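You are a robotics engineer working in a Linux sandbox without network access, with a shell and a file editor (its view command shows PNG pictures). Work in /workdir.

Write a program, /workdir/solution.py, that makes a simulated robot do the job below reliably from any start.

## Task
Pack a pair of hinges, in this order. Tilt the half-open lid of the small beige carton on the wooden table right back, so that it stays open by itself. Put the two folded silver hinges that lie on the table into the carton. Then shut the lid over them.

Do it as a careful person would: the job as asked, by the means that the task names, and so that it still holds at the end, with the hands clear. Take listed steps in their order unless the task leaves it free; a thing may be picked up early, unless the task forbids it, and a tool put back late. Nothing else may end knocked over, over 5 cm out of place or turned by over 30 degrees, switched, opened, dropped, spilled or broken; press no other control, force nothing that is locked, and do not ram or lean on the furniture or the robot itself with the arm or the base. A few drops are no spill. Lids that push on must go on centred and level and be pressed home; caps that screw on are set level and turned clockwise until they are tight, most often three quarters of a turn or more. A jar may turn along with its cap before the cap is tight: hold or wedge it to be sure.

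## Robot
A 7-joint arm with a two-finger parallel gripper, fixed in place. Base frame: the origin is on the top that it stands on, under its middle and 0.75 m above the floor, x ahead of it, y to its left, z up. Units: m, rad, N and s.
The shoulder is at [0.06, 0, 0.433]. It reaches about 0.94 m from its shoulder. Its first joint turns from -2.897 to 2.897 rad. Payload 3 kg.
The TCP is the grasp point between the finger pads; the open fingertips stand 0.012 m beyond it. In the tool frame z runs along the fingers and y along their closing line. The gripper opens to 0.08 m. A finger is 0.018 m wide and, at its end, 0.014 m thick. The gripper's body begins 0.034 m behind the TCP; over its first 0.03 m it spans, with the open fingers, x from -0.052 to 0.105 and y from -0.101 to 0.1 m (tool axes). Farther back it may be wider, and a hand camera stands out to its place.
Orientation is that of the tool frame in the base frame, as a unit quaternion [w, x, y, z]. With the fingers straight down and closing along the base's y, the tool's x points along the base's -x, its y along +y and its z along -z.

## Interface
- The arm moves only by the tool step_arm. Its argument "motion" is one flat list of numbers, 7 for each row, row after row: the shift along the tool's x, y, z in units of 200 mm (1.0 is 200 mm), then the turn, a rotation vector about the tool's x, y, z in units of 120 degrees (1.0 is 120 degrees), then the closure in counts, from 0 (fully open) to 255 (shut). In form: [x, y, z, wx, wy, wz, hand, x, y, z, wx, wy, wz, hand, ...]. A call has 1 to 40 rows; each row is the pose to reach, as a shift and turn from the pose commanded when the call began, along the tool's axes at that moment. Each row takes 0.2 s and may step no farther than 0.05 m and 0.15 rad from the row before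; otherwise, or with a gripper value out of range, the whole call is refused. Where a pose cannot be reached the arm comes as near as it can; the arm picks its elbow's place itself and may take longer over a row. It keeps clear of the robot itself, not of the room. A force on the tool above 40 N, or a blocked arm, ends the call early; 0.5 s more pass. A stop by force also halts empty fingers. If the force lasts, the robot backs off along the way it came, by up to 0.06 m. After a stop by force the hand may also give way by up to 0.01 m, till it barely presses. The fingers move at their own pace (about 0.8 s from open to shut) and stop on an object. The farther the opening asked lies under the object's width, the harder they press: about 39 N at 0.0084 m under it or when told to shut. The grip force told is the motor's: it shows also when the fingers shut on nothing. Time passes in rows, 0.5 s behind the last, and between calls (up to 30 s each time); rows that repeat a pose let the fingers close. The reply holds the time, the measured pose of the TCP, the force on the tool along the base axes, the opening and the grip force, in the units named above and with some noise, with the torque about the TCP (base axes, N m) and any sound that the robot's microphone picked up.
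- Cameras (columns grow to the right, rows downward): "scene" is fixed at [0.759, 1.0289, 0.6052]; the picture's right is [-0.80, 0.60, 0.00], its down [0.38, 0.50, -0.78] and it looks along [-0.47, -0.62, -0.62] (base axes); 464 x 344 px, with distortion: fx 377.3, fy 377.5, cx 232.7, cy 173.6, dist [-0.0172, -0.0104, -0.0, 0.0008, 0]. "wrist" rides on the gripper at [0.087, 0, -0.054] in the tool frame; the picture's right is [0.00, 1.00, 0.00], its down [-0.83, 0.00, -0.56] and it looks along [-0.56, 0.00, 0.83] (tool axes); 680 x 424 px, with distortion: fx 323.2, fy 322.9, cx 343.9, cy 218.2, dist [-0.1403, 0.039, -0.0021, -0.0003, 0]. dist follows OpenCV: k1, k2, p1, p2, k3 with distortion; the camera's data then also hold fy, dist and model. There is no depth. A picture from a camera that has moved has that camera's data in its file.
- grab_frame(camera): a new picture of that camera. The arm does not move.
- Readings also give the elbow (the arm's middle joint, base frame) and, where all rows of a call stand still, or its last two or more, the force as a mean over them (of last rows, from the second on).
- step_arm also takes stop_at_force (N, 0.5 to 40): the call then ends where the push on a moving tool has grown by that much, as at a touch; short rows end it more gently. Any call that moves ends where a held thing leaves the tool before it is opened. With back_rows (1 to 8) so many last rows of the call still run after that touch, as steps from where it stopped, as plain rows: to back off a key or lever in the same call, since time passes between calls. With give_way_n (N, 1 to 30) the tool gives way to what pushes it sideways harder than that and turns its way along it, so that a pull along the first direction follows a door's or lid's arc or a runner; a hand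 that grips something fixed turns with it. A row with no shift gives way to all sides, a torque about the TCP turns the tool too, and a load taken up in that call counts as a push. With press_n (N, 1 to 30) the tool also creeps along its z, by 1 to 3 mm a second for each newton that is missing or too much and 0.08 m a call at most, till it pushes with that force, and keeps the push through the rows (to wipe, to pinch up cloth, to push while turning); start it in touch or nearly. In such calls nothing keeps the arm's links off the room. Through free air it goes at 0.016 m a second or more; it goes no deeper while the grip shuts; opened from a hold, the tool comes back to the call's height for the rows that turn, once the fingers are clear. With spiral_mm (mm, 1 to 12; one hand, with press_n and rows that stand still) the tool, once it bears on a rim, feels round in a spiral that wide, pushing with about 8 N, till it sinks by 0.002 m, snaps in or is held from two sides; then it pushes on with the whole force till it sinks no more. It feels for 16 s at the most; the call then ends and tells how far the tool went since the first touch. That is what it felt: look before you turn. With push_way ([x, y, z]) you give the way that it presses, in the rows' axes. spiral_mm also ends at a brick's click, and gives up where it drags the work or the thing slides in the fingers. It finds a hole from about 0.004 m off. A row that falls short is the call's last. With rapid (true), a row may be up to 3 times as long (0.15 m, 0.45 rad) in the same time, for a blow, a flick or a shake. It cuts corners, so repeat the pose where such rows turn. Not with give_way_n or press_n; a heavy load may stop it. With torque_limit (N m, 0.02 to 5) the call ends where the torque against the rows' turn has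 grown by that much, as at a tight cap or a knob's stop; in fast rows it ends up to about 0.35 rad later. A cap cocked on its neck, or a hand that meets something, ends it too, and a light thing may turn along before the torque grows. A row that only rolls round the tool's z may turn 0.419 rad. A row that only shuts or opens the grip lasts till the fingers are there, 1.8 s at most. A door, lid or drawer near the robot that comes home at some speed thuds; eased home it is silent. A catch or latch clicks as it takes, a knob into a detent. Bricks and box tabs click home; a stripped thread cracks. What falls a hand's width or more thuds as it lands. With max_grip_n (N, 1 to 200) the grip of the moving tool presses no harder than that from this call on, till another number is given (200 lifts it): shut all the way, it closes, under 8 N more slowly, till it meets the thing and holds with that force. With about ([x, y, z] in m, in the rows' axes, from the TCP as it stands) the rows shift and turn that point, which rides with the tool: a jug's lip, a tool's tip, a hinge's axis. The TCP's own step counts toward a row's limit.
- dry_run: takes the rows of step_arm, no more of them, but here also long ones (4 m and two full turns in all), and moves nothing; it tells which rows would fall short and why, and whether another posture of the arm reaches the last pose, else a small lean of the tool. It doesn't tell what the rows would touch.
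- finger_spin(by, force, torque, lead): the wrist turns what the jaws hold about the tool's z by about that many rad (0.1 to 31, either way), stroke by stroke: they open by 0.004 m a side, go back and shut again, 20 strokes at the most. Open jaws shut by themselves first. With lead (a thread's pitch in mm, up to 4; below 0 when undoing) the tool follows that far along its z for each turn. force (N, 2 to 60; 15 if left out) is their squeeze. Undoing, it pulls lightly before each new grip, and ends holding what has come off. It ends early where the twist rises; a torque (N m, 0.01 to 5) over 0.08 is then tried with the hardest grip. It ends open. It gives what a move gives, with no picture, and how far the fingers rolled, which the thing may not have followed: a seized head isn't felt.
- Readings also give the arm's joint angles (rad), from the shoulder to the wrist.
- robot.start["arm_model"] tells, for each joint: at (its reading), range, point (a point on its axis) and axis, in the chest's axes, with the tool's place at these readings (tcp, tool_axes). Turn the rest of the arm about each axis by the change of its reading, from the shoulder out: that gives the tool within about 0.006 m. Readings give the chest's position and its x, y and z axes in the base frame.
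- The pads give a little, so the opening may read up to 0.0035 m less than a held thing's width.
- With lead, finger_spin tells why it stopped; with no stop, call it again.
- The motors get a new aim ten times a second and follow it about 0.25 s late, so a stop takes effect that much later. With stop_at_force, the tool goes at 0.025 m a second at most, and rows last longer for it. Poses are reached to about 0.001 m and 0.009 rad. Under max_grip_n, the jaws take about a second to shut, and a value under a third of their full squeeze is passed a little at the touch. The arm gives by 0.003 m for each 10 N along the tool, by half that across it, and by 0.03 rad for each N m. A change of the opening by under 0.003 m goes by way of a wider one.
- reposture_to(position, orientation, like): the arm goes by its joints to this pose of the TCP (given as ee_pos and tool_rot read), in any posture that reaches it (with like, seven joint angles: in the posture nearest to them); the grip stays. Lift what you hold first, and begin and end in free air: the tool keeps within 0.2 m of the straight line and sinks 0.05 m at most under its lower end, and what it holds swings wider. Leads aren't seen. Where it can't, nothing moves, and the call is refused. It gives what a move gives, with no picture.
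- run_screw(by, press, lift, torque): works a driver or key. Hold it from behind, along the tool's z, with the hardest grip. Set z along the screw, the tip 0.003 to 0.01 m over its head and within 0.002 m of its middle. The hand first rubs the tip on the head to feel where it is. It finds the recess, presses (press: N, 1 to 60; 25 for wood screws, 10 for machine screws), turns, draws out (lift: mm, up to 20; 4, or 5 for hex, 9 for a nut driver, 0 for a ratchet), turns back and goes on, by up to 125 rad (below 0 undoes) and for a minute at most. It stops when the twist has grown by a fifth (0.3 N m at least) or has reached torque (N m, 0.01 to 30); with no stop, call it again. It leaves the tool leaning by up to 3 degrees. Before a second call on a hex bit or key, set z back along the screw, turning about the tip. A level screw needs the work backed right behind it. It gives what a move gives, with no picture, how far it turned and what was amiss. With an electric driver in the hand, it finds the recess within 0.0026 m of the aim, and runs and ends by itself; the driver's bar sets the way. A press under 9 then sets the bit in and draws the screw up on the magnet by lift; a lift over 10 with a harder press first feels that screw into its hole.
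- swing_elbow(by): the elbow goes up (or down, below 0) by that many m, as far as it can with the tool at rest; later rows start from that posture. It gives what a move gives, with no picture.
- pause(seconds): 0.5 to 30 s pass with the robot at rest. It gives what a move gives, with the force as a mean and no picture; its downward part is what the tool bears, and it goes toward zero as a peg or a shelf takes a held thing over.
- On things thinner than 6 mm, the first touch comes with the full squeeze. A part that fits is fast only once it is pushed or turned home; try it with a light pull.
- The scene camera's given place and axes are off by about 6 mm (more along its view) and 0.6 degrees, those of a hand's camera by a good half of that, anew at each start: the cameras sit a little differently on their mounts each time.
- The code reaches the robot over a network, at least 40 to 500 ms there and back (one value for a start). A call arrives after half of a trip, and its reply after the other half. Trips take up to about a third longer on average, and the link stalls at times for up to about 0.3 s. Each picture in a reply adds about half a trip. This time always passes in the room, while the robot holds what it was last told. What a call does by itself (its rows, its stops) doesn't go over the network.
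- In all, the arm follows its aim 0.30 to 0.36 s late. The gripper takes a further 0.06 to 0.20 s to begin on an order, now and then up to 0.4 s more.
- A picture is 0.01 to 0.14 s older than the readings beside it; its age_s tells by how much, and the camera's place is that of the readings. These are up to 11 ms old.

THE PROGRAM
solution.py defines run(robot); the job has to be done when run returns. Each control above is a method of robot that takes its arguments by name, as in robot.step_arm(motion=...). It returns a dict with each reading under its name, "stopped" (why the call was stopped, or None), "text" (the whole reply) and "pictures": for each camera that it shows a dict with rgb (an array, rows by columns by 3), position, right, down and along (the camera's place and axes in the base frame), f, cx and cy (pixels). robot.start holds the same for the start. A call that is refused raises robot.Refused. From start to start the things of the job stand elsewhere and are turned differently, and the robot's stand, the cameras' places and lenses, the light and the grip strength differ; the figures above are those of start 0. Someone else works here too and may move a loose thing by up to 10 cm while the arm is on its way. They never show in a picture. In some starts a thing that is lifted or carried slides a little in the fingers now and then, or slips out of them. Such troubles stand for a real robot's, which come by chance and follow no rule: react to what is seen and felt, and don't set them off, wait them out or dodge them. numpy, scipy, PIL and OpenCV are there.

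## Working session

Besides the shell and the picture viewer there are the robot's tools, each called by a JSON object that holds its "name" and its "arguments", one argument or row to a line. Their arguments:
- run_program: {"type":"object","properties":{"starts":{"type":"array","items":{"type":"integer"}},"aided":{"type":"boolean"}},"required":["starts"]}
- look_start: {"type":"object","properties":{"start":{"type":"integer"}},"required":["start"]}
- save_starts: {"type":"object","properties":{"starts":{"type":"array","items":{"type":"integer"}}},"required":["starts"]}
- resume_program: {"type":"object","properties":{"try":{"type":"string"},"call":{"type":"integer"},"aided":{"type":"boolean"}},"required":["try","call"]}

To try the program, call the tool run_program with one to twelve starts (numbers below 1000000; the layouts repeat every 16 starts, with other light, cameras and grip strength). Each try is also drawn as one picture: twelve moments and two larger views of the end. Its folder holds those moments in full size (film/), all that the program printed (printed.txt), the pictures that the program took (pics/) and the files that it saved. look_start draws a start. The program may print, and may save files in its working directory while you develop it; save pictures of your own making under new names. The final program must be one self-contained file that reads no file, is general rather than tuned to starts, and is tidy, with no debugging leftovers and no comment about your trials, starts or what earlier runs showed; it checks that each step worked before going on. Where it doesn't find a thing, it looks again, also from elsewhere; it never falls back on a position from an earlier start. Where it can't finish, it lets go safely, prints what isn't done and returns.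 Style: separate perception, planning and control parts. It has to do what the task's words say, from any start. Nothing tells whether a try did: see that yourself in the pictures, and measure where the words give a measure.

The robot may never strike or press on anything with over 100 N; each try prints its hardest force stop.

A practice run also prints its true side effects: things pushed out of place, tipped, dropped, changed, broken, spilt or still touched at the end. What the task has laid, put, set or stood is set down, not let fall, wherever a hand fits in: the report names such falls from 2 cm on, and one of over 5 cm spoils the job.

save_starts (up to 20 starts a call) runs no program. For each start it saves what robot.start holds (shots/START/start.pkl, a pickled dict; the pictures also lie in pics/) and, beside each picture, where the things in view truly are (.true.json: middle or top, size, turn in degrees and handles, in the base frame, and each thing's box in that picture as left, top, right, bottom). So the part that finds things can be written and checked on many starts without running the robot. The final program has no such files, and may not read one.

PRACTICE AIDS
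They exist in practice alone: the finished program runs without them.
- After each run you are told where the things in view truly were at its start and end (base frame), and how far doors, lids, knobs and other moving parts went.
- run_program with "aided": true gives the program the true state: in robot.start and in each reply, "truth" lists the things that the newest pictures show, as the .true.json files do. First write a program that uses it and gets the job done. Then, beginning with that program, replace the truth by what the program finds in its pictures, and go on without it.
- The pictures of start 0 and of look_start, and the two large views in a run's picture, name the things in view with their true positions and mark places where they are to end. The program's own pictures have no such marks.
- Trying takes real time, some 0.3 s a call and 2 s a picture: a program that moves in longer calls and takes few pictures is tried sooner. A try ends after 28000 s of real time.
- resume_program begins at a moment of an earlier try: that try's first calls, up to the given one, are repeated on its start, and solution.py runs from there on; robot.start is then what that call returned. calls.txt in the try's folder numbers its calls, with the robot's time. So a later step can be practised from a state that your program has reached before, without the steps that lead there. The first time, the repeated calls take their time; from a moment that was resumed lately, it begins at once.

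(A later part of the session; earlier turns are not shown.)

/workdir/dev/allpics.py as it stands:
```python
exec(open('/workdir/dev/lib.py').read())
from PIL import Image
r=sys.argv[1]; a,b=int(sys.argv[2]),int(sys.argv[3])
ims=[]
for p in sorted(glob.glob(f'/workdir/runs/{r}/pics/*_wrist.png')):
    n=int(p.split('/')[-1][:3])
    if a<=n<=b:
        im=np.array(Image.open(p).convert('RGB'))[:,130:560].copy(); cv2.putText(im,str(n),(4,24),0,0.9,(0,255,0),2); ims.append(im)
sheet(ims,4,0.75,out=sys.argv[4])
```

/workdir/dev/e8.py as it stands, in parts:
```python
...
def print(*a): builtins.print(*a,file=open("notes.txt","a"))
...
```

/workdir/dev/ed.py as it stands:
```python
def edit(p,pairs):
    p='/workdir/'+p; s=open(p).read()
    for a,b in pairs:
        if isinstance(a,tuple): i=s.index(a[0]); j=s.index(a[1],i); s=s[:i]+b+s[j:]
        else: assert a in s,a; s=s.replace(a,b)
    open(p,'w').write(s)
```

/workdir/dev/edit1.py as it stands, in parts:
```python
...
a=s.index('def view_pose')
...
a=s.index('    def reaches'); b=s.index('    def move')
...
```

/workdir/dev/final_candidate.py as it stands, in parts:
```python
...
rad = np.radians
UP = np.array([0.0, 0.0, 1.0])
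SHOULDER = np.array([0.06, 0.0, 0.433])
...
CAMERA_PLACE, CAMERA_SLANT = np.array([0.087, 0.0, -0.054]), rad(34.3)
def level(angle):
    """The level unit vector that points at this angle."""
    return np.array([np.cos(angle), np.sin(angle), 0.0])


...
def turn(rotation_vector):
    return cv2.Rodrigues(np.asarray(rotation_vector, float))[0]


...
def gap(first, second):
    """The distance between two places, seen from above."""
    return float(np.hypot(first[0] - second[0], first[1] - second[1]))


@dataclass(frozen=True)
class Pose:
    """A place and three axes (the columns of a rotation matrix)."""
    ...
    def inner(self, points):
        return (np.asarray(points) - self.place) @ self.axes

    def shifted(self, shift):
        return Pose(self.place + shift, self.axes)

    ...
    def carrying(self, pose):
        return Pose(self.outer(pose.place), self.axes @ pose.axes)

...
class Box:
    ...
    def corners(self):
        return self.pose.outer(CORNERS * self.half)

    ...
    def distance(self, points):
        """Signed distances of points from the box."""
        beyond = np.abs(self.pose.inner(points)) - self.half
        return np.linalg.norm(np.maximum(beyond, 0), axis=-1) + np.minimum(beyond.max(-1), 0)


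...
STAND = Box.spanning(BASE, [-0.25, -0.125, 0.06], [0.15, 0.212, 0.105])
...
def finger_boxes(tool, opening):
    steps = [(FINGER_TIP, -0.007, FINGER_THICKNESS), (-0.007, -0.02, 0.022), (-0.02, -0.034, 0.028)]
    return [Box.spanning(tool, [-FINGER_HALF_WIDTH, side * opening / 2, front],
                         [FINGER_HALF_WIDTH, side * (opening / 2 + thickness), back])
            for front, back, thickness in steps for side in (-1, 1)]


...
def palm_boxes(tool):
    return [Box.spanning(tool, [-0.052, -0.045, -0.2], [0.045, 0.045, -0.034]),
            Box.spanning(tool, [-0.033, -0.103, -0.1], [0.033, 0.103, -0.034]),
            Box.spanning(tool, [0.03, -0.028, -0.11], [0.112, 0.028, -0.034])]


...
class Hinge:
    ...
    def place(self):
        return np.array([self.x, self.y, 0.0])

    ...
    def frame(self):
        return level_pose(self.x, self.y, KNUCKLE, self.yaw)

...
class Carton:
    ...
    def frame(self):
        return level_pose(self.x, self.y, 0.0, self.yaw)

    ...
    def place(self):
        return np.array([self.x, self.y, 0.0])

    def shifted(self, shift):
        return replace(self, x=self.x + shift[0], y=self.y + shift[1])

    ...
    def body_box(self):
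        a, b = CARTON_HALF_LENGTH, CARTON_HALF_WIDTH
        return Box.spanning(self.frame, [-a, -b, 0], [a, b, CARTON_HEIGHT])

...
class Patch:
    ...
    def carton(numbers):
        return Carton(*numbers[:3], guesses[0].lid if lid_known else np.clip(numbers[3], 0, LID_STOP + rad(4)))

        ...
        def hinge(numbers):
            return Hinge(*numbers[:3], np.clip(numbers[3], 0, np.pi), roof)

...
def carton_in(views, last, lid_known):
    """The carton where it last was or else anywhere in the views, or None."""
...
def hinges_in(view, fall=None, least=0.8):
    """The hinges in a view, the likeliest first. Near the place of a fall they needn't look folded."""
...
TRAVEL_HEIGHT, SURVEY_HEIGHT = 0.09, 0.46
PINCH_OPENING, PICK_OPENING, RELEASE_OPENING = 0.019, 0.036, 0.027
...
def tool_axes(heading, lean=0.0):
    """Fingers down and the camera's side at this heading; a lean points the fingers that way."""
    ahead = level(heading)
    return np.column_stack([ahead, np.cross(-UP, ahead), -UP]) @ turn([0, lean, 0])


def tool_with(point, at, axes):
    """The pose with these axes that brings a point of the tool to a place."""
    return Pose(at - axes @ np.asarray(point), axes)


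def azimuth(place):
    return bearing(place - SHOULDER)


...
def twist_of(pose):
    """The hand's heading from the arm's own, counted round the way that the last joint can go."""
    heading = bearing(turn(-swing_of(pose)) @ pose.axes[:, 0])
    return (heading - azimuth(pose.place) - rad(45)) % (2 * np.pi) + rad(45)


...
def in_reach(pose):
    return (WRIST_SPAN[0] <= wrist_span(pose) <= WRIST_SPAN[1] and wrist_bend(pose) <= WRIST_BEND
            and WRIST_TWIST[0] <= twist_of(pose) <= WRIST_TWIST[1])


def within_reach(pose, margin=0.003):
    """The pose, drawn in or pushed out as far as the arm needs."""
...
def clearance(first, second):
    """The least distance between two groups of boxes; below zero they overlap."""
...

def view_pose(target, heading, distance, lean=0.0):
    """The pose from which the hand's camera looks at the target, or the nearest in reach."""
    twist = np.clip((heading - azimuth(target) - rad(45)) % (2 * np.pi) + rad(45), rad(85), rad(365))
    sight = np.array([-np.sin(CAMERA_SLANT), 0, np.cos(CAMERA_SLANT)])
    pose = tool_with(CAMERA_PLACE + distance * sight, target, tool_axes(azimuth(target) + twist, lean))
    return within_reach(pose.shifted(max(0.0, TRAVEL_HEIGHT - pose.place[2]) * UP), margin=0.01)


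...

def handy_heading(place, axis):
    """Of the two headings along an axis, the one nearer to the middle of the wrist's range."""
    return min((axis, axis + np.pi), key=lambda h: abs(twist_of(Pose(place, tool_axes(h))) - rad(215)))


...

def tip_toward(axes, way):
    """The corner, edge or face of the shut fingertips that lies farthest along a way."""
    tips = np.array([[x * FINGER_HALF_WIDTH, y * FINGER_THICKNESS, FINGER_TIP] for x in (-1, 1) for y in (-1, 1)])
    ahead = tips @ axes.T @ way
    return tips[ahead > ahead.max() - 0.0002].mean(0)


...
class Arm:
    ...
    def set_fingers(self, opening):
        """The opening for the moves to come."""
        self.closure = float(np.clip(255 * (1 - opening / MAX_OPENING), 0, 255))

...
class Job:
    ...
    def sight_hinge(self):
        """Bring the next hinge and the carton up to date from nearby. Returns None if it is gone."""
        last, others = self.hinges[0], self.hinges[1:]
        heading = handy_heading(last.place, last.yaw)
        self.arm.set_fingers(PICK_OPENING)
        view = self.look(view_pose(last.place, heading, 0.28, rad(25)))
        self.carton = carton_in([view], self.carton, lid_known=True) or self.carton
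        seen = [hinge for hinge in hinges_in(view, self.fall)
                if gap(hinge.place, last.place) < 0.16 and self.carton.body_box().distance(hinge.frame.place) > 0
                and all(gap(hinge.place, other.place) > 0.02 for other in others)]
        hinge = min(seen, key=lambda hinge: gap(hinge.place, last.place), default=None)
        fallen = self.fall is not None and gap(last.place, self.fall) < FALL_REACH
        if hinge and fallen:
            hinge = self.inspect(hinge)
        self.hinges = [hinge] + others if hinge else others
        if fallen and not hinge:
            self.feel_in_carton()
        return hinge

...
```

View /workdir/dev/m1.png

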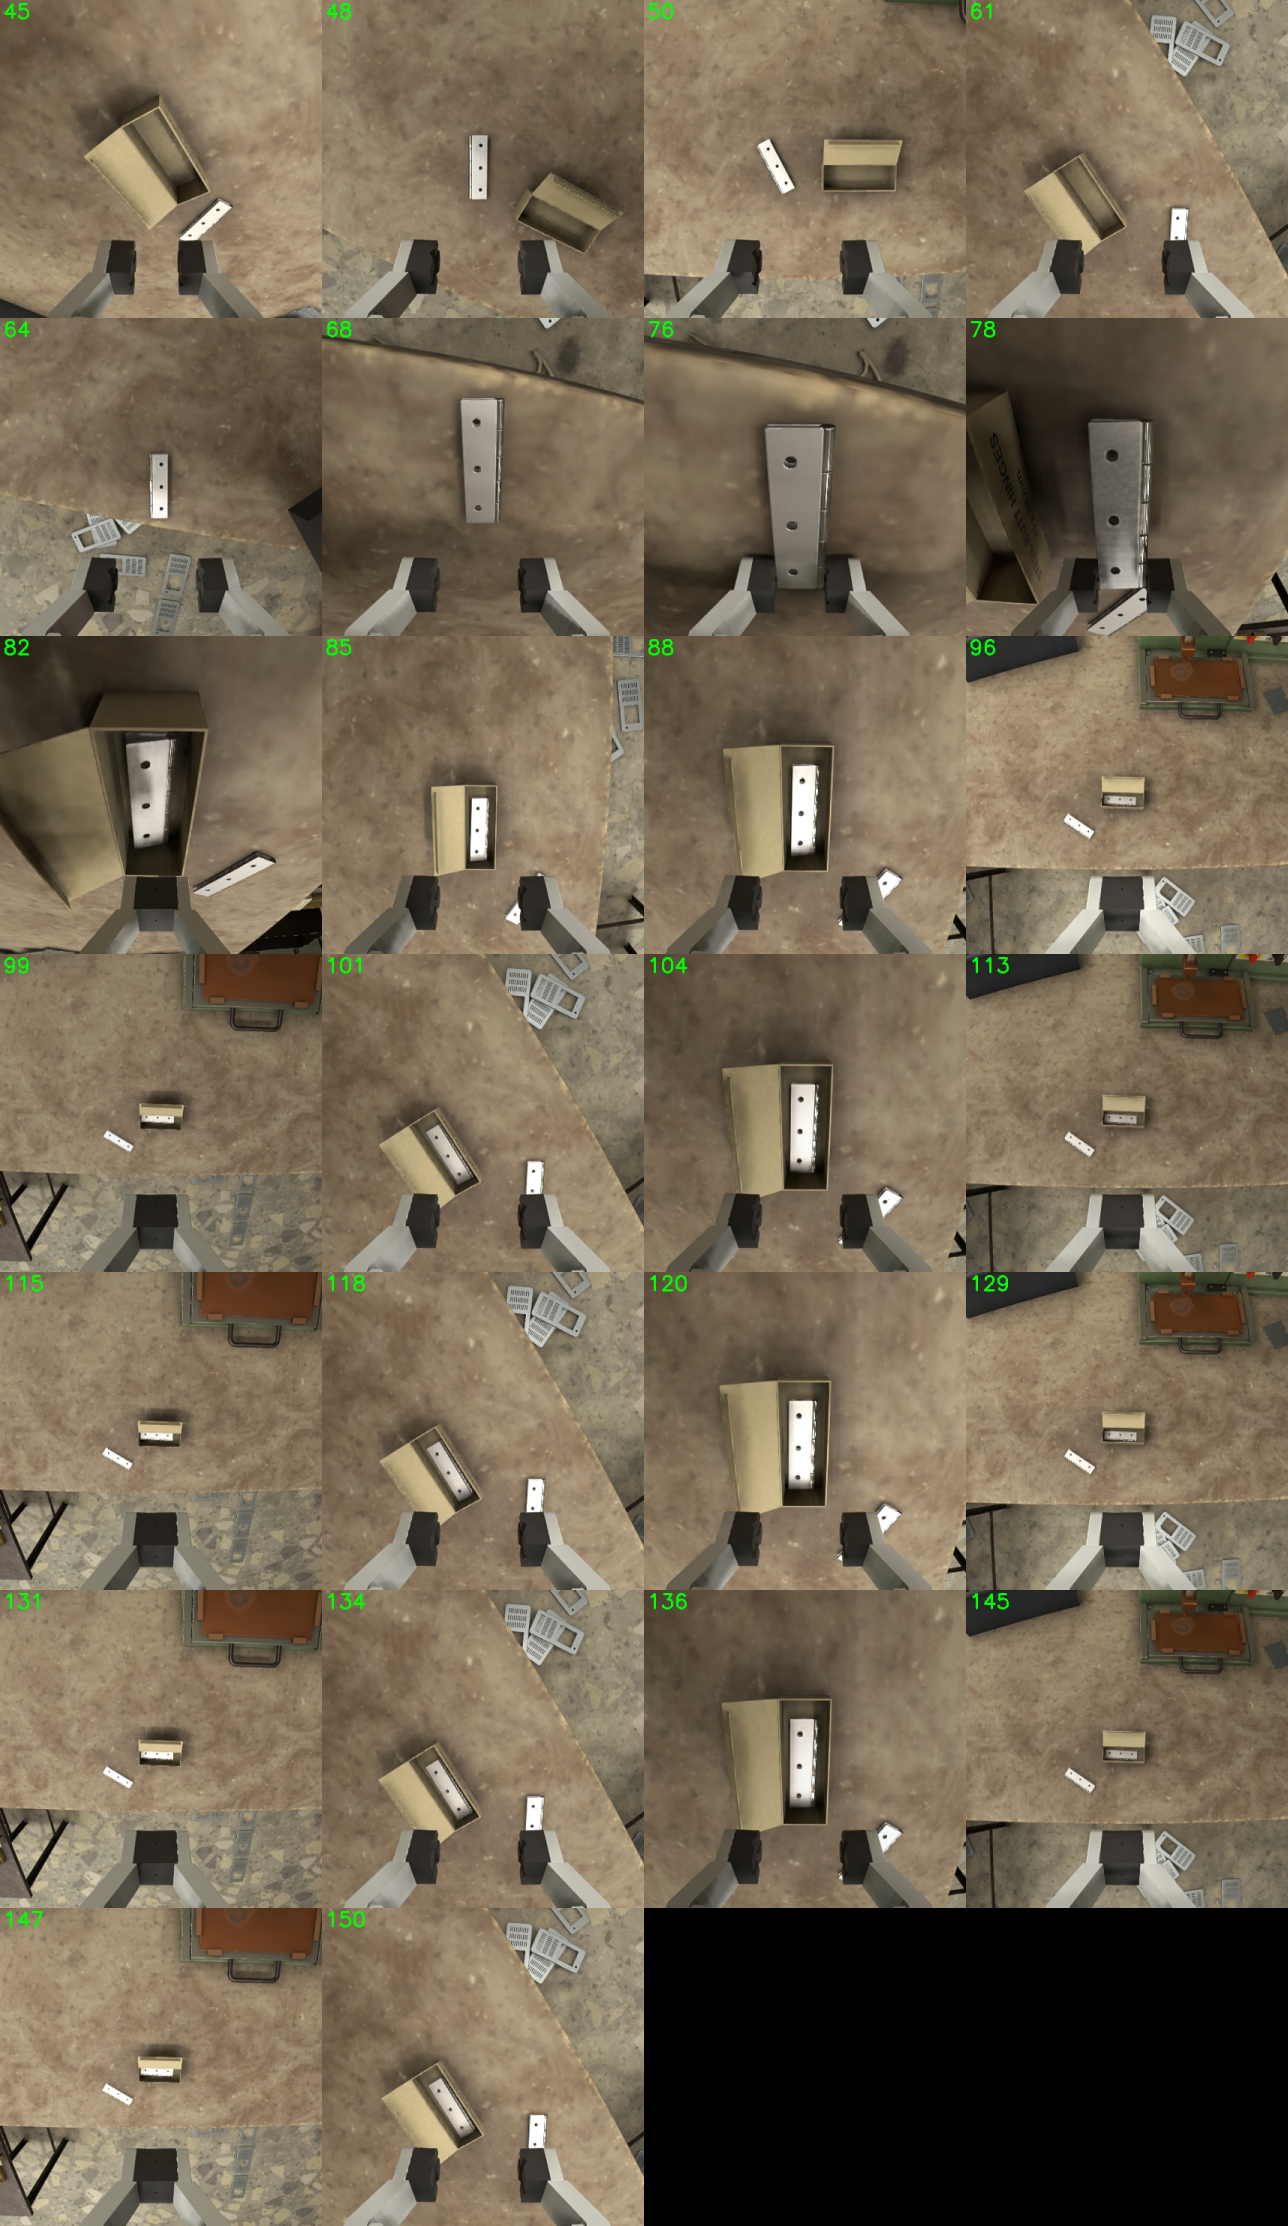

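```bash
cd /workdir; cat dev/build.sh; cat dev/ed.py; ls src dev; cat > dev/viewcheck.py <<'EOF'
exec(open('/workdir/dev/lib.py').read())
def cam(tool):
    s=np.array([-np.sin(CAMERA_SLANT),0,np.cos(CAMERA_SLANT)]); r=np.array([0,1.,0])
    return tool.carrying(Pose(CAMERA_PLACE,np.column_stack([r,np.cross(s,r),s])))
def off(tool,t):
    l=cam(tool).inner(t); return np.degrees(np.arctan2(l[0],l[2])),np.degrees(np.arctan2(l[1],l[2]))
for name,dist,lean,z in (('sight',0.28,25,0),('inspect',0.18,0,0),('in carton',0.18,15,0.01),('lid',0.2,0,0.03),('drag',0.33,30,0),('find',0.24,0,0.02)):
    print(name,'(right,down) degrees; columns: twist 90..360')
    for r in (0.25,0.3,0.4,0.5,0.6,0.7,0.75,0.8,0.85):
        t=SHOULDER*[1,1,0]+r*level(0.5)+z*UP
        print('  %.2f'%r,' '.join('(%3.0f,%3.0f)'%off(view_pose(t,0.5+rad(tw),dist,rad(lean)),t) for tw in range(90,361,30)))
EOF
python dev/viewcheck.py
```

```text
#!/bin/sh
cd /workdir; cat src/0_head.py src/1_perception.py src/2_plan.py src/3_ctl.py src/4_job.py $@ > solution.py; python -m pyflakes solution.py 2>/dev/null; python -c "import ast;ast.parse(open('solution.py').read())"
def edit(p,pairs):
    p='/workdir/'+p; s=open(p).read()
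    for a,b in pairs:
        if isinstance(a,tuple): i=s.index(a[0]); j=s.index(a[1],i); s=s[:i]+b+s[j:]
        else: assert a in s,a; s=s.replace(a,b)
    open(p,'w').write(s)
dev:
allpics.py
build.sh
cam.py
drop.py
e1.py
e10.py
e11.py
e2.py
e3.py
e4.py
e5.py
e6.py
e7.py
e8.py
ed.py
edit1.py
final_candidate.py
gaping.pkl
grips.py
inhand.py
inside.py
lay.py
lib.py
lib0.py
m.png
m1.png
m2.png
m3.png
m_scene0.png
m_scene1.png
m_wrist0.png
m_wrist1.png
miss.py
mont.py
mounts.pkl
notes.py
picks.py
prop.py
res.py
resume_rim.py
rim.pkl
shift.py
show.py
skims.py
spy.py
src_026
stops.py
summ.py
t.py
t1.py
t10.py
t11.py
t12.py
t13.py
t14.py
t15.py
t2.py
t20.py
t21.py
t22.py
t23.py
t3.py
t30.py
t31.py
t32.py
t33.py
t34.py
t4.py
t40.py
t41.py
t42.py
t43.py
t44.py
t5.py
t6.py
t7.py
t8.py
t9.py
verify.py
verify_clean.py

src:
0_head.py
1_perception.py
2_plan.py
3_ctl.py
4_job.py
sight (right,down) degrees; columns: twist 90..360
  0.25 (-11, -0) ( -1, -1) (  0, -0) ( -0, -0) ( -0,  0) (  1, -1) ( 11, -0) ( 17,  9) ( 13, 21) ( -0, 25)
  0.30 ( -1, -0) (  0, -0) (  0, -0) ( -0, -0) ( -0,  0) (  0, -0) (  1, -0) (  9,  5) (  9, 14) ( -0, 18)
  0.40 ( -0, -0) ( -0, -0) (  0, -0) ( -0, -0) ( -0, -0) (  0, -0) ( -0, -0) ( -0, -0) (  0, -0) ( -0, -0)
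  0.50 ( -0, -0) (  0,  0) (  0, -0) ( -0, -0) ( -0,  0) (  0, -0) ( -0, -0) ( -0, -0) (  0, -0) ( -0, -0)
  0.60 (  0,  0) ( -0, -0) ( -0, -0) (  0, -0) (  0, -0) (  0, -0) (  0,  0) ( -0, -0) (  0, -0) (  0, -0)
  0.70 (  0,  0) ( -0, -0) (  0,  0) (  0,  3) ( -0,  0) (  0, -0) (  0,  0) ( -0, -0) (  0, -0) (  0, -0)
  0.75 (  0,  0) (  3,  2) (  5,  9) (  0, 12) ( -5,  9) ( -3,  2) (  0,  0) ( -0, -0) (  0, -0) (  0, -0)
  0.80 (  3,  0) ( 11,  7) ( 10, 17) (  0, 21) (-10, 17) (-11,  7) ( -3,  0) ( -0, -0) (  0, -0) (  0, -0)
  0.85 ( 13,  0) ( 19, 11) ( 14, 23) (  0, 28) (-14, 23) (-19, 11) (-13,  0) ( -3, -2) (  0, -0) (  0, -0)
inspect (right,down) degrees; columns: twist 90..360
  0.25 (-11,  1) (-12, -5) ( -9,-12) (  0,-15) (  9,-12) ( 12, -5) ( 11,  1) (  7,  4) (  3,  5) (  0,  5)
  0.30 ( -0, -0) ( -0,  0) ( -0,  0) (  0,  0) (  0, -0) (  0, -0) ( -0, -0) (  0,  0) (  0,  0) (  0,  0)
  0.40 ( -0, -0) (  0,  0) ( -0,  0) (  0,  0) (  0, -0) (  0, -0) ( -0, -0) (  0,  0) (  0,  0) (  0,  0)
  0.50 ( -0, -0) (  0, -0) ( -0,  0) (  0,  0) (  0,  0) (  0,  0) ( -0, -0) ( -0, -0) (  0,  0) ( -0, -0)
  0.60 (  0,  0) (  0, -0) (  0, -0) (  0, -0) ( -0,  0) (  0,  0) (  0,  0) (  0,  0) (  0, -0) (  0, -0)
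  0.70 (  0,  0) (  0, -0) (  0, -0) (  0, -0) ( -0,  0) (  0,  0) (  0,  0) (  0,  0) (  0, -0) (  0, -0)
  0.75 (  0,  0) (  0, -0) (  0, -0) (  0, -0) ( -0,  0) (  0,  0) (  0,  0) (  0,  0) (  0, -0) (  0, -0)
  0.80 (  6, -0) (  4,  2) (  1,  2) (  0,  2) ( -1,  2) ( -4,  2) ( -6, -0) ( -8, -4) ( -5, -8) ( -0,-10)
  0.85 ( 21, -0) ( 16,  7) (  8, 11) (  0, 12) ( -8, 11) (-16,  7) (-21, -0) (-23,-12) (-16,-23) ( -0,-28)
in carton (right,down) degrees; columns: twist 90..360
  0.25 (-10, -0) ( -2, -1) ( -0,  0) (  0, -0) (  0, -0) (  2, -1) ( 10, -0) ( 15,  8) ( 11, 17) ( -0, 24)
  0.30 ( -0,  0) ( -0, -0) (  0,  0) (  0, -0) (  0, -0) (  0, -0) ( -0,  0) (  2,  1) (  4,  6) ( -0, 14)
  0.40 ( -0,  0) ( -0, -0) (  0,  0) (  0, -0) (  0, -0) (  0, -0) ( -0,  0) (  0, -0) ( -0,  0) ( -0, -0)
  0.50 ( -0,  0) ( -0,  0) (  0, -0) ( -0,  0) (  0, -0) (  0,  0) ( -0,  0) (  0, -0) ( -0,  0) (  0, -0)
  0.60 ( -0, -0) (  0,  0) ( -0,  0) ( -0,  0) ( -0, -0) (  0,  0) ( -0, -0) (  0,  0) (  0,  0) ( -0,  0)
  0.70 ( -0, -0) (  0,  0) ( -0,  0) ( -0,  0) (  0, -0) (  0,  0) ( -0, -0) (  0,  0) (  0,  0) ( -0,  0)
  0.75 ( -0, -0) (  1,  0) (  4,  6) (  0, 10) ( -4,  6) ( -1,  0) ( -0, -0) (  0,  0) (  0,  0) ( -0,  0)
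  0.80 (  7,  0) ( 13,  8) ( 10, 17) (  0, 21) (-10, 17) (-13,  8) ( -7,  0) (  0,  0) (  0,  0) ( -0,  0)
  0.85 ( 22,  0) ( 24, 14) ( 16, 25) (  0, 29) (-16, 25) (-24, 14) (-22,  0) (-12, -6) ( -3, -5) ( -0, -4)
lid (right,down) degrees; columns: twist 90..360
  0.25 (-15,  1) (-19, -7) (-15,-19) (  0,-24) ( 15,-19) ( 19, -7) ( 15,  1) ( 10,  6) (  4,  7) (  0,  7)
  0.30 ( -2,  0) ( -5, -2) ( -5, -6) (  0, -9) (  5, -6) (  5, -2) (  2,  0) ( -0, -0) (  0, -0) (  0, -0)
  0.40 (  0, -0) (  0,  0) ( -0, -0) (  0, -0) ( -0,  0) ( -0, -0) (  0, -0) ( -0, -0) (  0,  0) (  0,  0)
  0.50 (  0, -0) (  0,  0) ( -0, -0) (  0, -0) (  0, -0) ( -0,  0) (  0, -0) ( -0, -0) (  0, -0) (  0, -0)
  0.60 ( -0, -0) (  0,  0) (  0, -0) ( -0,  0) ( -0,  0) (  0,  0) ( -0, -0) (  0, -0) ( -0, -0) (  0,  0)
  0.70 ( -0, -0) (  0,  0) (  0, -0) ( -0,  0) ( -0,  0) (  0,  0) ( -0, -0) ( -0,  0) ( -0, -0) (  0,  0)
  0.75 ( -0, -0) (  0,  0) (  0, -0) ( -0,  0) ( -0,  0) (  0,  0) ( -0, -0) ( -0,  0) ( -0, -0) (  0,  0)
  0.80 (  4, -0) (  0,  0) (  0, -0) ( -0,  0) ( -0,  0) (  0,  0) ( -4, -0) ( -7, -3) ( -5, -8) ( -0,-10)
  0.85 ( 18, -0) ( 12,  5) (  5,  7) (  0,  8) ( -5,  7) (-12,  5) (-18, -0) (-20,-10) (-15,-21) ( -0,-26)
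drag (right,down) degrees; columns: twist 90..360
  0.25 ( -8, -1) ( -0, -0) (  0, -0) ( -0,  0) (  0, -0) (  0, -0) (  8, -1) ( 17,  8) ( 15, 22) ( -0, 28)
  0.30 (  0, -0) ( -0, -0) (  0, -0) ( -0,  0) (  0, -0) (  0, -0) (  0, -0) ( 10,  5) ( 10, 16) ( -0, 21)
  0.40 (  0, -0) ( -0, -0) (  0, -0) ( -0,  0) (  0, -0) (  0, -0) (  0, -0) ( -0, -0) (  1,  2) ( -0,  5)
  0.50 (  0, -0) ( -0, -0) (  0, -0) (  0, -0) ( -0,  0) (  0, -0) (  0,  0) (  0,  0) ( -0,  0) ( -0,  0)
  0.60 ( -0, -0) (  0,  0) (  0, -0) (  0,  0) ( -0, -0) (  0, -0) ( -0, -0) (  0, -0) (  0, -0) (  0,  0)
  0.70 ( -0, -0) (  0,  0) (  3,  5) (  0,  8) ( -3,  5) (  0, -0) ( -0, -0) (  0, -0) (  0, -0) (  0,  0)
  0.75 ( -0, -0) (  5,  3) (  7, 12) (  0, 16) ( -7, 12) ( -5,  3) ( -0, -0) (  0, -0) (  0, -0) (  0,  0)
  0.80 (  3,  0) ( 12,  7) ( 11, 18) (  0, 23) (-11, 18) (-12,  7) ( -3,  0) (  0, -0) (  0, -0) (  0,  0)
  0.85 ( 12,  0) ( 19, 12) ( 14, 25) (  0, 30) (-14, 25) (-19, 12) (-12,  0) ( -1, -0) (  0, -0) (  0,  0)
find (right,down) degrees; columns: twist 90..360
  0.25 (-14,  2) (-20, -6) (-18,-20) (  0,-28) ( 18,-20) ( 20, -6) ( 14,  2) (  7,  4) (  2,  4) (  0,  3)
  0.30 ( -3,  0) ( -8, -3) ( -9,-10) (  0,-15) (  9,-10) (  8, -3) (  3,  0) ( -0, -0) (  0,  0) ( -0,  0)
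  0.40 (  0, -0) (  0,  0) (  0,  0) ( -0,  0) ( -0,  0) ( -0,  0) (  0, -0) ( -0,  0) (  0,  0) (  0,  0)
  0.50 ( -0,  0) (  0,  0) (  0,  0) (  0, -0) ( -0,  0) ( -0,  0) ( -0, -0) ( -0, -0) (  0, -0) (  0, -0)
  0.60 (  0, -0) (  0,  0) ( -0,  0) ( -0,  0) ( -0,  0) (  0, -0) (  0, -0) ( -0,  0) ( -0,  0) (  0,  0)
  0.70 ( -0,  0) (  0,  0) ( -0,  0) ( -0,  0) ( -0,  0) (  0, -0) (  0,  0) ( -0,  0) ( -0,  0) (  0,  0)
  0.75 ( -0,  0) (  0,  0) ( -0,  0) ( -0,  0) ( -0,  0) (  0, -0) (  0,  0) ( -0,  0) ( -0, -0) (  0, -2)
  0.80 (  3, -0) (  0,  0) ( -0,  0) ( -0,  0) ( -0,  0) (  0, -0) ( -3, -0) ( -8, -4) ( -7,-10) ( -0,-13)
  0.85 ( 15, -1) (  8,  3) (  2,  3) (  0,  2) ( -2,  3) ( -8,  3) (-15, -1) (-19,-10) (-14,-21) ( -0,-26)
```

```bash
cd /workdir; cp -r src dev/src_039; python - <<'EOF'
exec(open('dev/ed.py').read())
edit('src/2_plan.py',[(('def view_pose(','def handy_heading('),'''def aimed_at(target, axes, distance):
    """The pose with these axes in which the hand's camera looks at the target from a distance."""
    sight = np.array([-np.sin(CAMERA_SLANT), 0, np.cos(CAMERA_SLANT)])
    return tool_with(CAMERA_PLACE + distance * sight, target, axes)


def view_pose(target, heading, distance, lean=0.0):
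    """A pose that looks at the target. At the ends of the arm's reach the hand tips outward or inward,
    so that the target doesn't slip behind the fingers."""
    outward, choices = azimuth(target), []
    twist = np.clip((heading - outward - rad(45)) % (2 * np.pi) + rad(45), rad(85), rad(365))
    for tip in rad([0, 5, -5, 10, -10, 15, -15, 20]):
        pose = aimed_at(target, turn(tip * level(outward - np.pi / 2)) @ tool_axes(outward + twist, lean), distance)
        reached = within_reach(pose.shifted(max(0.0, TRAVEL_HEIGHT - pose.place[2]) * UP), margin=0.01)
        choices.append((max(gap(pose.place, reached.place), 0.08 * distance), reached))
    return min(choices, key=lambda choice: choice[0])[1]


def survey_poses(target, twist):
    """Two poses above everything on the table that look at the target from different sides."""
    poses = [aimed_at(target, tool_axes(azimuth(target) + twist, lean), 0.56) for lean in rad([45, 15])]
    return [within_reach(pose.shifted((SURVEY_HEIGHT - pose.place[2]) * UP), margin=0.02) for pose in poses]


'''),
('def tip_toward(','''def hinge_views(hinge):
    """From along a hinge and from across it."""
    return [view_pose(hinge.place, handy_heading(hinge.place, hinge.yaw + aside), 0.28, rad(25))
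            for aside in (0, np.pi / 2)]


def tip_toward(''')])
edit('src/4_job.py',[(('        heading = handy_heading(last.place, last.yaw)\n','        hinge = min(seen,'),'''        self.arm.set_fingers(PICK_OPENING)
        for view in map(self.look, hinge_views(last)):
            self.carton = carton_in([view], self.carton, lid_known=True) or self.carton
            seen = [hinge for hinge in hinges_in(view, self.fall)
                    if gap(hinge.place, last.place) < 0.16 and self.carton.body_box().distance(hinge.frame.place) > 0
                    and all(gap(hinge.place, other.place) > 0.02 for other in others)]
            if seen:
                break
''')])
EOF
python dev/viewcheck.py; cat > dev/t.py <<'EOF'
exec(open('/workdir/dev/lib.py').read())
old={}; exec(''.join(open(f'/workdir/dev/src_039/{f}').read() for f in ('0_head.py','1_perception.py','2_plan.py')).replace('@dataclass(frozen=True)','@dataclass(frozen=True)'),old) if 0 else None
import importlib.util
spec=importlib.util.spec_from_file_location('old','/workdir/dev/final_candidate.py'); O=importlib.util.module_from_spec(spec); sys.modules['old']=O; spec.loader.exec_module(O)
print('survey diff mm',max(np.linalg.norm(a.place-b.place)*1000 for r in np.arange(0.2,0.95,0.05) for tw in rad([90,270]) for a,b in zip(survey_poses(SHOULDER*[1,1,0]+r*level(.5),tw),O.survey_poses(SHOULDER*[1,1,0]+r*level(.5),tw))))
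for name,dist,lean,z in (('sight',0.28,25,0),('inspect',0.18,0,0),('in carton',0.18,15,0.01),('lid',0.2,0,0.03),('drag',0.33,30,0),('find',0.24,0,0.02)):
    bad=[0,0]; low=[1,1]; t0=time.time(); n=0; tws=[[],[]]
    for r in np.arange(0.22,0.9,0.03):
        for tw in range(50,400,20):
            t=SHOULDER*[1,1,0]+r*level(0.5)+z*UP; n+=1
            for k,f in enumerate((O.view_pose,view_pose)):
                p=f(t,0.5+rad(tw),dist,rad(lean)); p=Pose(p.place,p.axes); bad[k]+=not in_reach(p); tws[k].append(np.degrees(twist_of(p)))
                low[k]=min(low[k],min(b.corners()[:,2].min() for b in palm_boxes(p)+finger_boxes(p,0.044)))
    print(name,'out of reach old/new',bad,'of',n,'lowest mm',np.round(low,3),'twist',[(round(min(t)),round(max(t))) for t in tws],'%.0f ms'%((time.time()-t0)/n*1000))
EOF
python dev/t.py
```

```text
sight (right,down) degrees; columns: twist 90..360
  0.25 ( -4, -0) ( -1, -1) (  0, -0) ( -0, -0) ( -0,  0) (  1, -1) (  4, -0) (  1,  1) (  5,  7) (  0, 10)
  0.30 ( -1, -0) (  0, -0) (  0, -0) ( -0, -0) ( -0,  0) (  0, -0) (  1, -0) (  4,  2) (  0, -0) (  0,  2)
  0.40 ( -0, -0) ( -0, -0) (  0, -0) ( -0, -0) ( -0, -0) (  0, -0) ( -0, -0) ( -0, -0) (  0, -0) ( -0, -0)
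  0.50 ( -0, -0) (  0,  0) (  0, -0) ( -0, -0) ( -0,  0) (  0, -0) ( -0, -0) ( -0, -0) (  0, -0) ( -0, -0)
  0.60 (  0,  0) ( -0, -0) ( -0, -0) (  0, -0) (  0, -0) (  0, -0) (  0,  0) ( -0, -0) (  0, -0) (  0, -0)
  0.70 (  0,  0) ( -0, -0) (  0,  0) (  0,  3) ( -0,  0) (  0, -0) (  0,  0) ( -0, -0) (  0, -0) (  0, -0)
  0.75 (  0,  0) (  3,  2) (  2,  3) ( -0, -0) ( -2,  3) ( -3,  2) (  0,  0) ( -0, -0) (  0, -0) (  0, -0)
  0.80 (  3,  0) ( -0, -0) ( -0, -0) ( -0,  1) ( -0,  0) ( -0,  0) ( -3,  0) ( -0, -0) (  0, -0) (  0, -0)
  0.85 (  0, -0) (  2,  1) (  1,  2) (  0,  4) ( -1,  2) ( -2,  1) ( -0, -0) ( -3, -2) (  0, -0) (  0, -0)
inspect (right,down) degrees; columns: twist 90..360
  0.25 ( -4, -0) (  0,  0) (  0, -0) (  0, -1) (  0, -0) (  0,  0) (  4, -0) (  1,  0) ( -0,  0) (  0, -0)
  0.30 ( -0, -0) ( -0,  0) ( -0,  0) (  0,  0) (  0, -0) (  0, -0) ( -0, -0) (  0,  0) (  0,  0) (  0,  0)
  0.40 ( -0, -0) (  0,  0) ( -0,  0) (  0,  0) (  0, -0) (  0, -0) ( -0, -0) (  0,  0) (  0,  0) (  0,  0)
  0.50 ( -0, -0) (  0, -0) ( -0,  0) (  0,  0) (  0,  0) (  0,  0) ( -0, -0) ( -0, -0) (  0,  0) ( -0, -0)
  0.60 (  0,  0) (  0, -0) (  0, -0) (  0, -0) ( -0,  0) (  0,  0) (  0,  0) (  0,  0) (  0, -0) (  0, -0)
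  0.70 (  0,  0) (  0, -0) (  0, -0) (  0, -0) ( -0,  0) (  0,  0) (  0,  0) (  0,  0) (  0, -0) (  0, -0)
  0.75 (  0,  0) (  0, -0) (  0, -0) (  0, -0) ( -0,  0) (  0,  0) (  0,  0) (  0,  0) (  0, -0) (  0, -0)
  0.80 ( -0, -0) (  4,  2) (  1,  2) (  0,  2) ( -1,  2) ( -4,  2) ( -0, -0) ( -1, -1) ( -1, -2) ( -0, -3)
  0.85 (  1, -0) ( -0, -0) (  2,  2) (  0,  2) ( -2,  2) (  0, -0) ( -1, -0) ( -2, -1) ( -2, -4) (  0,  0)
in carton (right,down) degrees; columns: twist 90..360
  0.25 ( -3, -0) ( -2, -1) ( -0,  0) (  0, -0) (  0, -0) (  2, -1) (  3, -0) ( -0, -0) (  2,  3) (  0,  6)
  0.30 ( -0,  0) ( -0, -0) (  0,  0) (  0, -0) (  0, -0) (  0, -0) ( -0,  0) (  2,  1) (  1,  2) (  0, -0)
  0.40 ( -0,  0) ( -0, -0) (  0,  0) (  0, -0) (  0, -0) (  0, -0) ( -0,  0) (  0, -0) ( -0,  0) ( -0, -0)
  0.50 ( -0,  0) ( -0,  0) (  0, -0) ( -0,  0) (  0, -0) (  0,  0) ( -0,  0) (  0, -0) ( -0,  0) (  0, -0)
  0.60 ( -0, -0) (  0,  0) ( -0,  0) ( -0,  0) ( -0, -0) (  0,  0) ( -0, -0) (  0,  0) (  0,  0) ( -0,  0)
  0.70 ( -0, -0) (  0,  0) ( -0,  0) ( -0,  0) (  0, -0) (  0,  0) ( -0, -0) (  0,  0) (  0,  0) ( -0,  0)
  0.75 ( -0, -0) (  1,  0) (  0, -0) ( -0,  2) ( -0,  0) ( -1,  0) ( -0, -0) (  0,  0) (  0,  0) ( -0,  0)
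  0.80 (  0, -0) (  1,  0) (  0,  0) (  0,  1) (  0, -0) ( -1,  0) ( -0, -0) (  0,  0) (  0,  0) ( -0,  0)
  0.85 (  1, -0) (  2,  1) (  3,  5) (  0,  7) ( -3,  5) ( -2,  1) ( -1, -0) (  0,  0) (  0, -0) ( -0, -4)
lid (right,down) degrees; columns: twist 90..360
  0.25 ( -1, -0) ( -0, -0) ( -0, -0) (  0, -1) ( -0, -0) (  0, -0) (  1, -0) ( -0,  0) (  1,  2) ( -0,  1)
  0.30 ( -2,  0) (  0,  0) ( -1, -1) ( -0, -2) (  1, -1) (  0, -0) (  2,  0) ( -0, -0) (  0, -0) (  0, -0)
  0.40 (  0, -0) (  0,  0) ( -0, -0) (  0, -0) ( -0,  0) ( -0, -0) (  0, -0) ( -0, -0) (  0,  0) (  0,  0)
  0.50 (  0, -0) (  0,  0) ( -0, -0) (  0, -0) (  0, -0) ( -0,  0) (  0, -0) ( -0, -0) (  0, -0) (  0, -0)
  0.60 ( -0, -0) (  0,  0) (  0, -0) ( -0,  0) ( -0,  0) (  0,  0) ( -0, -0) (  0, -0) ( -0, -0) (  0,  0)
  0.70 ( -0, -0) (  0,  0) (  0, -0) ( -0,  0) ( -0,  0) (  0,  0) ( -0, -0) ( -0,  0) ( -0, -0) (  0,  0)
  0.75 ( -0, -0) (  0,  0) (  0, -0) ( -0,  0) ( -0,  0) (  0,  0) ( -0, -0) ( -0,  0) ( -0, -0) (  0,  0)
  0.80 (  4, -0) (  0,  0) (  0, -0) ( -0,  0) ( -0,  0) (  0,  0) ( -4, -0) ( -0,  0) ( -1, -2) (  0, -3)
  0.85 (  3, -0) ( -0, -0) (  0, -0) (  0,  3) ( -0,  0) ( -0,  0) ( -3, -0) ( -0, -0) ( -1, -2) ( -0, -3)
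drag (right,down) degrees; columns: twist 90..360
  0.25 ( -1, -0) ( -0, -0) (  0, -0) ( -0,  0) (  0, -0) (  0, -0) (  1, -0) (  1,  0) (  5,  8) (  0, 12)
  0.30 (  0, -0) ( -0, -0) (  0, -0) ( -0,  0) (  0, -0) (  0, -0) (  0, -0) ( -0,  0) (  1,  2) (  0,  5)
  0.40 (  0, -0) ( -0, -0) (  0, -0) ( -0,  0) (  0, -0) (  0, -0) (  0, -0) ( -0, -0) (  1,  2) (  0,  0)
  0.50 (  0, -0) ( -0, -0) (  0, -0) (  0, -0) ( -0,  0) (  0, -0) (  0,  0) (  0,  0) ( -0,  0) ( -0,  0)
  0.60 ( -0, -0) (  0,  0) (  0, -0) (  0,  0) ( -0, -0) (  0, -0) ( -0, -0) (  0, -0) (  0, -0) (  0,  0)
  0.70 ( -0, -0) (  0,  0) (  0, -0) (  0,  1) ( -0,  0) (  0, -0) ( -0, -0) (  0, -0) (  0, -0) (  0,  0)
  0.75 ( -0, -0) (  0,  0) ( -0,  0) (  0,  3) ( -0, -0) (  0,  0) ( -0, -0) (  0, -0) (  0, -0) (  0,  0)
  0.80 (  3,  0) (  1,  1) (  1,  1) ( -0,  4) ( -1,  1) ( -1,  1) ( -3,  0) (  0, -0) (  0, -0) (  0,  0)
  0.85 ( -0,  0) (  3,  2) (  2,  3) ( -0,  5) ( -2,  3) ( -3,  2) (  0, -0) ( -1, -0) (  0, -0) (  0,  0)
find (right,down) degrees; columns: twist 90..360
  0.25 ( -0,  0) ( -0, -0) ( -2, -3) (  0, -6) (  2, -3) ( -0, -0) (  0,  0) (  2,  1) ( -0,  0) (  0,  3)
  0.30 ( -3,  0) ( -2, -1) ( -0,  0) ( -0, -1) ( -0,  0) (  2, -1) (  3,  0) ( -0, -0) (  0,  0) ( -0,  0)
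  0.40 (  0, -0) (  0,  0) (  0,  0) ( -0,  0) ( -0,  0) ( -0,  0) (  0, -0) ( -0,  0) (  0,  0) (  0,  0)
  0.50 ( -0,  0) (  0,  0) (  0,  0) (  0, -0) ( -0,  0) ( -0,  0) ( -0, -0) ( -0, -0) (  0, -0) (  0, -0)
  0.60 (  0, -0) (  0,  0) ( -0,  0) ( -0,  0) ( -0,  0) (  0, -0) (  0, -0) ( -0,  0) ( -0,  0) (  0,  0)
  0.70 ( -0,  0) (  0,  0) ( -0,  0) ( -0,  0) ( -0,  0) (  0, -0) (  0,  0) ( -0,  0) ( -0,  0) (  0,  0)
  0.75 ( -0,  0) (  0,  0) ( -0,  0) ( -0,  0) ( -0,  0) (  0, -0) (  0,  0) ( -0,  0) ( -0, -0) (  0, -2)
  0.80 (  3, -0) (  0,  0) ( -0,  0) ( -0,  0) ( -0,  0) (  0, -0) ( -3, -0) ( -1, -1) (  0,  0) ( -0, -0)
  0.85 (  1, -0) (  2,  1) (  0,  0) (  0,  2) (  0, -0) ( -2,  1) ( -1, -0) ( -0, -0) ( -2, -3) (  0,  0)
survey diff mm 3.3306690738754696e-13
sight out of reach old/new [0, 0] of 414 lowest mm [0.18 0.15] twist [(86, 365), (84, 365)] 9 ms
inspect out of reach old/new [0, 0] of 414 lowest mm [0.08 0.07] twist [(81, 365), (82, 365)] 6 ms
in carton out of reach old/new [0, 0] of 414 lowest mm [0.09 0.07] twist [(86, 365), (85, 365)] 8 ms
lid out of reach old/new [0, 0] of 414 lowest mm [0.13 0.11] twist [(78, 365), (79, 365)] 5 ms
drag out of reach old/new [0, 0] of 414 lowest mm [0.22 0.2 ] twist [(87, 366), (87, 365)] 9 ms
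find out of reach old/new [0, 0] of 414 lowest mm [0.15 0.14] twist [(73, 365), (75, 365)] 4 ms
```

```bash
cd /workdir; cat > dev/t.py <<'EOF'
exec(open('/workdir/dev/lib.py').read())
import importlib.util
spec=importlib.util.spec_from_file_location('old','/workdir/dev/final_candidate.py'); O=importlib.util.module_from_spec(spec); sys.modules['old']=O; spec.loader.exec_module(O)
for name,dist,lean,z in (('sight',0.28,25,0),('inspect',0.18,0,0),('in carton',0.18,15,0.01),('lid',0.2,0,0.03),('drag',0.33,30,0),('find',0.24,0,0.02)):
    res=[[],[]]
    for x in np.arange(0.1,0.36,0.03):
      for y in np.arange(-0.1,0.36,0.04):
        t=np.array([x,y,z])
        if STAND.distance([x,y,0.08])<0.04 or gap(t,SHOULDER)<0.17: continue
        for tw in range(90,361,30):
            for k,f in enumerate((O.view_pose,view_pose)):
                p=f(t,azimuth(t)+rad(tw),dist,rad(lean)); p=Pose(p.place,p.axes)
                res[k].append((clearance(palm_boxes(p)+finger_boxes(p,0.036),[STAND]),round(x,2),round(y,2),tw,round(gap(p.place,SHOULDER),2)))
    print(name,len(res[0]),[ (sum(r[0]<0.008 for r in R),np.round(min(R),3).tolist()) for R in res])
EOF
python dev/t.py
```

```text
sight 710 [(0, [0.05, 0.1, 0.26, 90.0, 0.3]), (0, [0.05, 0.1, 0.26, 90.0, 0.29])]
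inspect 710 [(np.int64(0), [0.012, 0.16, 0.26, 270.0, 0.28]), (np.int64(1), [0.007, 0.19, 0.22, 90.0, 0.27])]
in carton 710 [(np.int64(1), [0.007, 0.19, 0.22, 240.0, 0.26]), (np.int64(1), [0.007, 0.19, 0.22, 240.0, 0.26])]
lid 710 [(0, [0.05, 0.1, 0.26, 90.0, 0.31]), (np.int64(0), [0.031, 0.19, 0.22, 90.0, 0.28])]
drag 710 [(0, [0.05, 0.1, 0.26, 90.0, 0.3]), (0, [0.05, 0.1, 0.26, 90.0, 0.28])]
find 710 [(0, [0.05, 0.1, 0.26, 90.0, 0.32]), (0, [0.05, 0.1, 0.26, 90.0, 0.29])]
```

```bash
cd /workdir; dev/build.sh dev/spy.py; cat dev/res.py
```

```text
import sys,glob,pickle,re,numpy as np
# one line per try of a run: events and the end state
for r in sorted(glob.glob(f'/workdir/runs/{sys.argv[1]}_*'),key=lambda r:int(r.split('start')[-1])):
    N=open(r+'/notes.txt').read(); ev=re.findall(r'^(\w+)  \(call (\d+), t=(\d+)',N,re.M)
    short=dict(find_carton='F',swing_lid='sw',press_lid='pr',shut_lid='SH',sight_hinge='s',pick='P',lay_in='L',release='R',let_go='lg')
    print(r.split('/')[-1],' '.join(short.get(e[0],e[0]+e[1]) for e in ev),'t',ev[-1][2],[ (m[0],m[1][:60]) for m in re.findall(r'! call (\d+) (.*)',N) if 'changed by' not in m[1]][:6],open(r+'/printed.txt').read().replace('\n',' ')[:200].replace('Both hinges are in the carton and its lid is shut.','OK'))
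```

{"name": "resume_program", "arguments": {
  "try": "039_start40121",
  "call": 45
}}

```text
start 40121: the program ran to its end; ended at 566 s after 204 calls; force stops 0; side effects: none; picture: runs/040_start40121/film.png
truly, at the start (base frame, m): carton lid middle [0.572, 0.489, 0.045], turned to 65.0 degrees (shut 0.0, open 150.0); butt hinge middle [0.65, 0.57, 0.003], turned 72.0 degrees; hinge carton top [0.566, 0.495, 0.001], turned -135.0 degrees; butt hinge middle [0.224, 0.311, 0.003], turned 56.0 degrees; hinge leaf middle [0.223, 0.309, 0.005], turned to 180.0 degrees (shut 180.0, open 0.0)
truly, at the end (base frame, m): carton lid middle [0.559, 0.503, 0.027], turned to -0.0 degrees (shut 0.0, open 150.0); hinge carton top [0.561, 0.502, 0.001], turned -135.0 degrees; hinge carton middle [0.561, 0.502, 0.014], turned -135.0 degrees; welding shuttle middle [0.649, 0.143, 0.028], slid to 0.0 (shut 0.0, open 0.105)
truly, parts that move: carton lid turns from 0 (shut) to 150 (open) degrees: 65 at the start, -0 to 150 on the way, -0 at the end; hinge leaf turns from 180 (shut) to 0 (open) degrees: 180 at the start, 180 to 180 on the way, 180 at the end; twin electrodes slides from 0 (shut) to 31 (open) mm: -0 at the start, -0 to -0 on the way, -0 at the end; hinge leaf turns from 180 (shut) to 0 (open) degrees: 180 at the start, 180 to 180 on the way, 180 at the end; hinge leaf turns from 180 (shut) to 0 (open) degrees: 180 at the start, 180 to 180 on the way, 180 at the end; welding shuttle slides from 0 (shut) to 105 (open) mm: 0 at the start, 0 to 0 on the way, 0 at the end; hinge leaf turns from 180 (shut) to 0 (open) degrees: 180 at the start, 180 to 180 on the way, 180 at the end; hinge leaf turns from 180 (shut) to 0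 (open) degrees: 168.6 at the start, 168.6 to 180 on the way, 180 at the end
Trying again: stopped in row 12: the held thing left the tool; the commanded pose is now the measured one
Trying again: stopped in row 18: the held thing left the tool; the commanded pose is now the measured one
Trying again: stopped in row 10: the held thing left the tool; the commanded pose is now the measured one
Both hinges are in the carton and its lid is shut.
```

```bash
cd /workdir; python dev/res.py 040; grep -v -E "carton_in|touch_down|skim" runs/040_start40121/notes.txt | cut -c1-170 | tail -90; python dev/allpics.py 040_start40121 20 140 dev/m1.png
```

```text
040_start40121 F s P L lg s fold39 s drag52 s P L R s P L lg s fold108 s P L lg s fold142 s drag156 s P L R SH SH lg t 561 [('29', 'stopped in row 12: the held thing left the tool; the command'), ('99', 'stopped in row 18: the held thing left the tool; the command'), ('132', 'stopped in row 10: the held thing left the tool; the command')] Trying again: stopped in row 12: the held thing left the tool; the commanded pose is now the measured one Trying again: stopped in row 18: the held thing left the tool; the commanded pose is now the m
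find_carton  (call 0, t=121)
    carton_on_table C(0.5597,0.4988,46.3,lid 154.0)
    hinges_on_table [H(0.5939,0.6125,11.5) H(0.2231,0.3111,146.2)]
    mount_error [ 2.6 -3.9 -3.5 -5.6 -4.6 -1.   3.3]
sight_hinge  (call 15, t=162)
pick  (call 17, t=165)
lay_in  (call 28, t=184)
      ! call 29 stopped in row 12: the held thing left the tool; the commanded pose is [-0.6, -0.5, 0.9]
let_go  (call 29, t=188)
sight_hinge  (call 30, t=189)
    inspect H(0.5261,0.5401,55.6 gape 14 roof 0)
fold  (call 39, t=208)
sight_hinge  (call 44, t=221)
    inspect H(0.5267,0.5399,55.8)
drag  (call 52, t=237)
      ! call 58 stopped in row 5: the force on the tool changed by as much as was aske [0.4, 0.7, -0.4]
sight_hinge  (call 60, t=263)
    inspect H(0.5226,0.5635,55.4)
pick  (call 68, t=279)
lay_in  (call 76, t=291)
    follow [P(0.0276,0.0007,0.0103 p-1) 0.777]
    follow [P(0.0034,0.0006,0.0091 p-3) 0.589]
release  (call 81, t=300)
    steel_on [0.00138 0]
sight_hinge  (call 85, t=308)
pick  (call 87, t=314)
lay_in  (call 98, t=334)
      ! call 99 stopped in row 18: the held thing left the tool; the commanded pose is [-1.0, 1.0, 0.0]
let_go  (call 99, t=338)
sight_hinge  (call 100, t=340)
    inspect H(0.4216,0.4732,34.9 gape 16 roof 0)
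fold  (call 108, t=355)
sight_hinge  (call 115, t=370)
    inspect H(0.4220,0.4730,35.1)
pick  (call 123, t=385)
lay_in  (call 131, t=401)
      ! call 132 stopped in row 10: the held thing left the tool; the commanded pose is [0.0, 0.5, -0.5]
let_go  (call 132, t=404)
sight_hinge  (call 133, t=406)
    inspect H(0.5120,0.5296,40.1 gape 33 roof 0)
fold  (call 142, t=425)
sight_hinge  (call 148, t=440)
    inspect H(0.5126,0.5285,40.1)
drag  (call 156, t=455)
sight_hinge  (call 164, t=481)
    inspect H(0.5161,0.5528,40.2)
pick  (call 172, t=496)
lay_in  (call 180, t=512)
    follow [P(0.0273,0.0004,0.0139 p6) 0.953]
    follow [P(0.0273,0.0006,0.0147 p5) 0.582]
release  (call 185, t=520)
    steel_on [0.00149 0]
shut_lid  (call 189, t=527)
      ! call 198 stopped in row 3: the force on the tool changed by as much as was aske [1.3, -0.8, 0.6]
shut_lid  (call 198, t=554)
let_go  (call 202, t=561)
```

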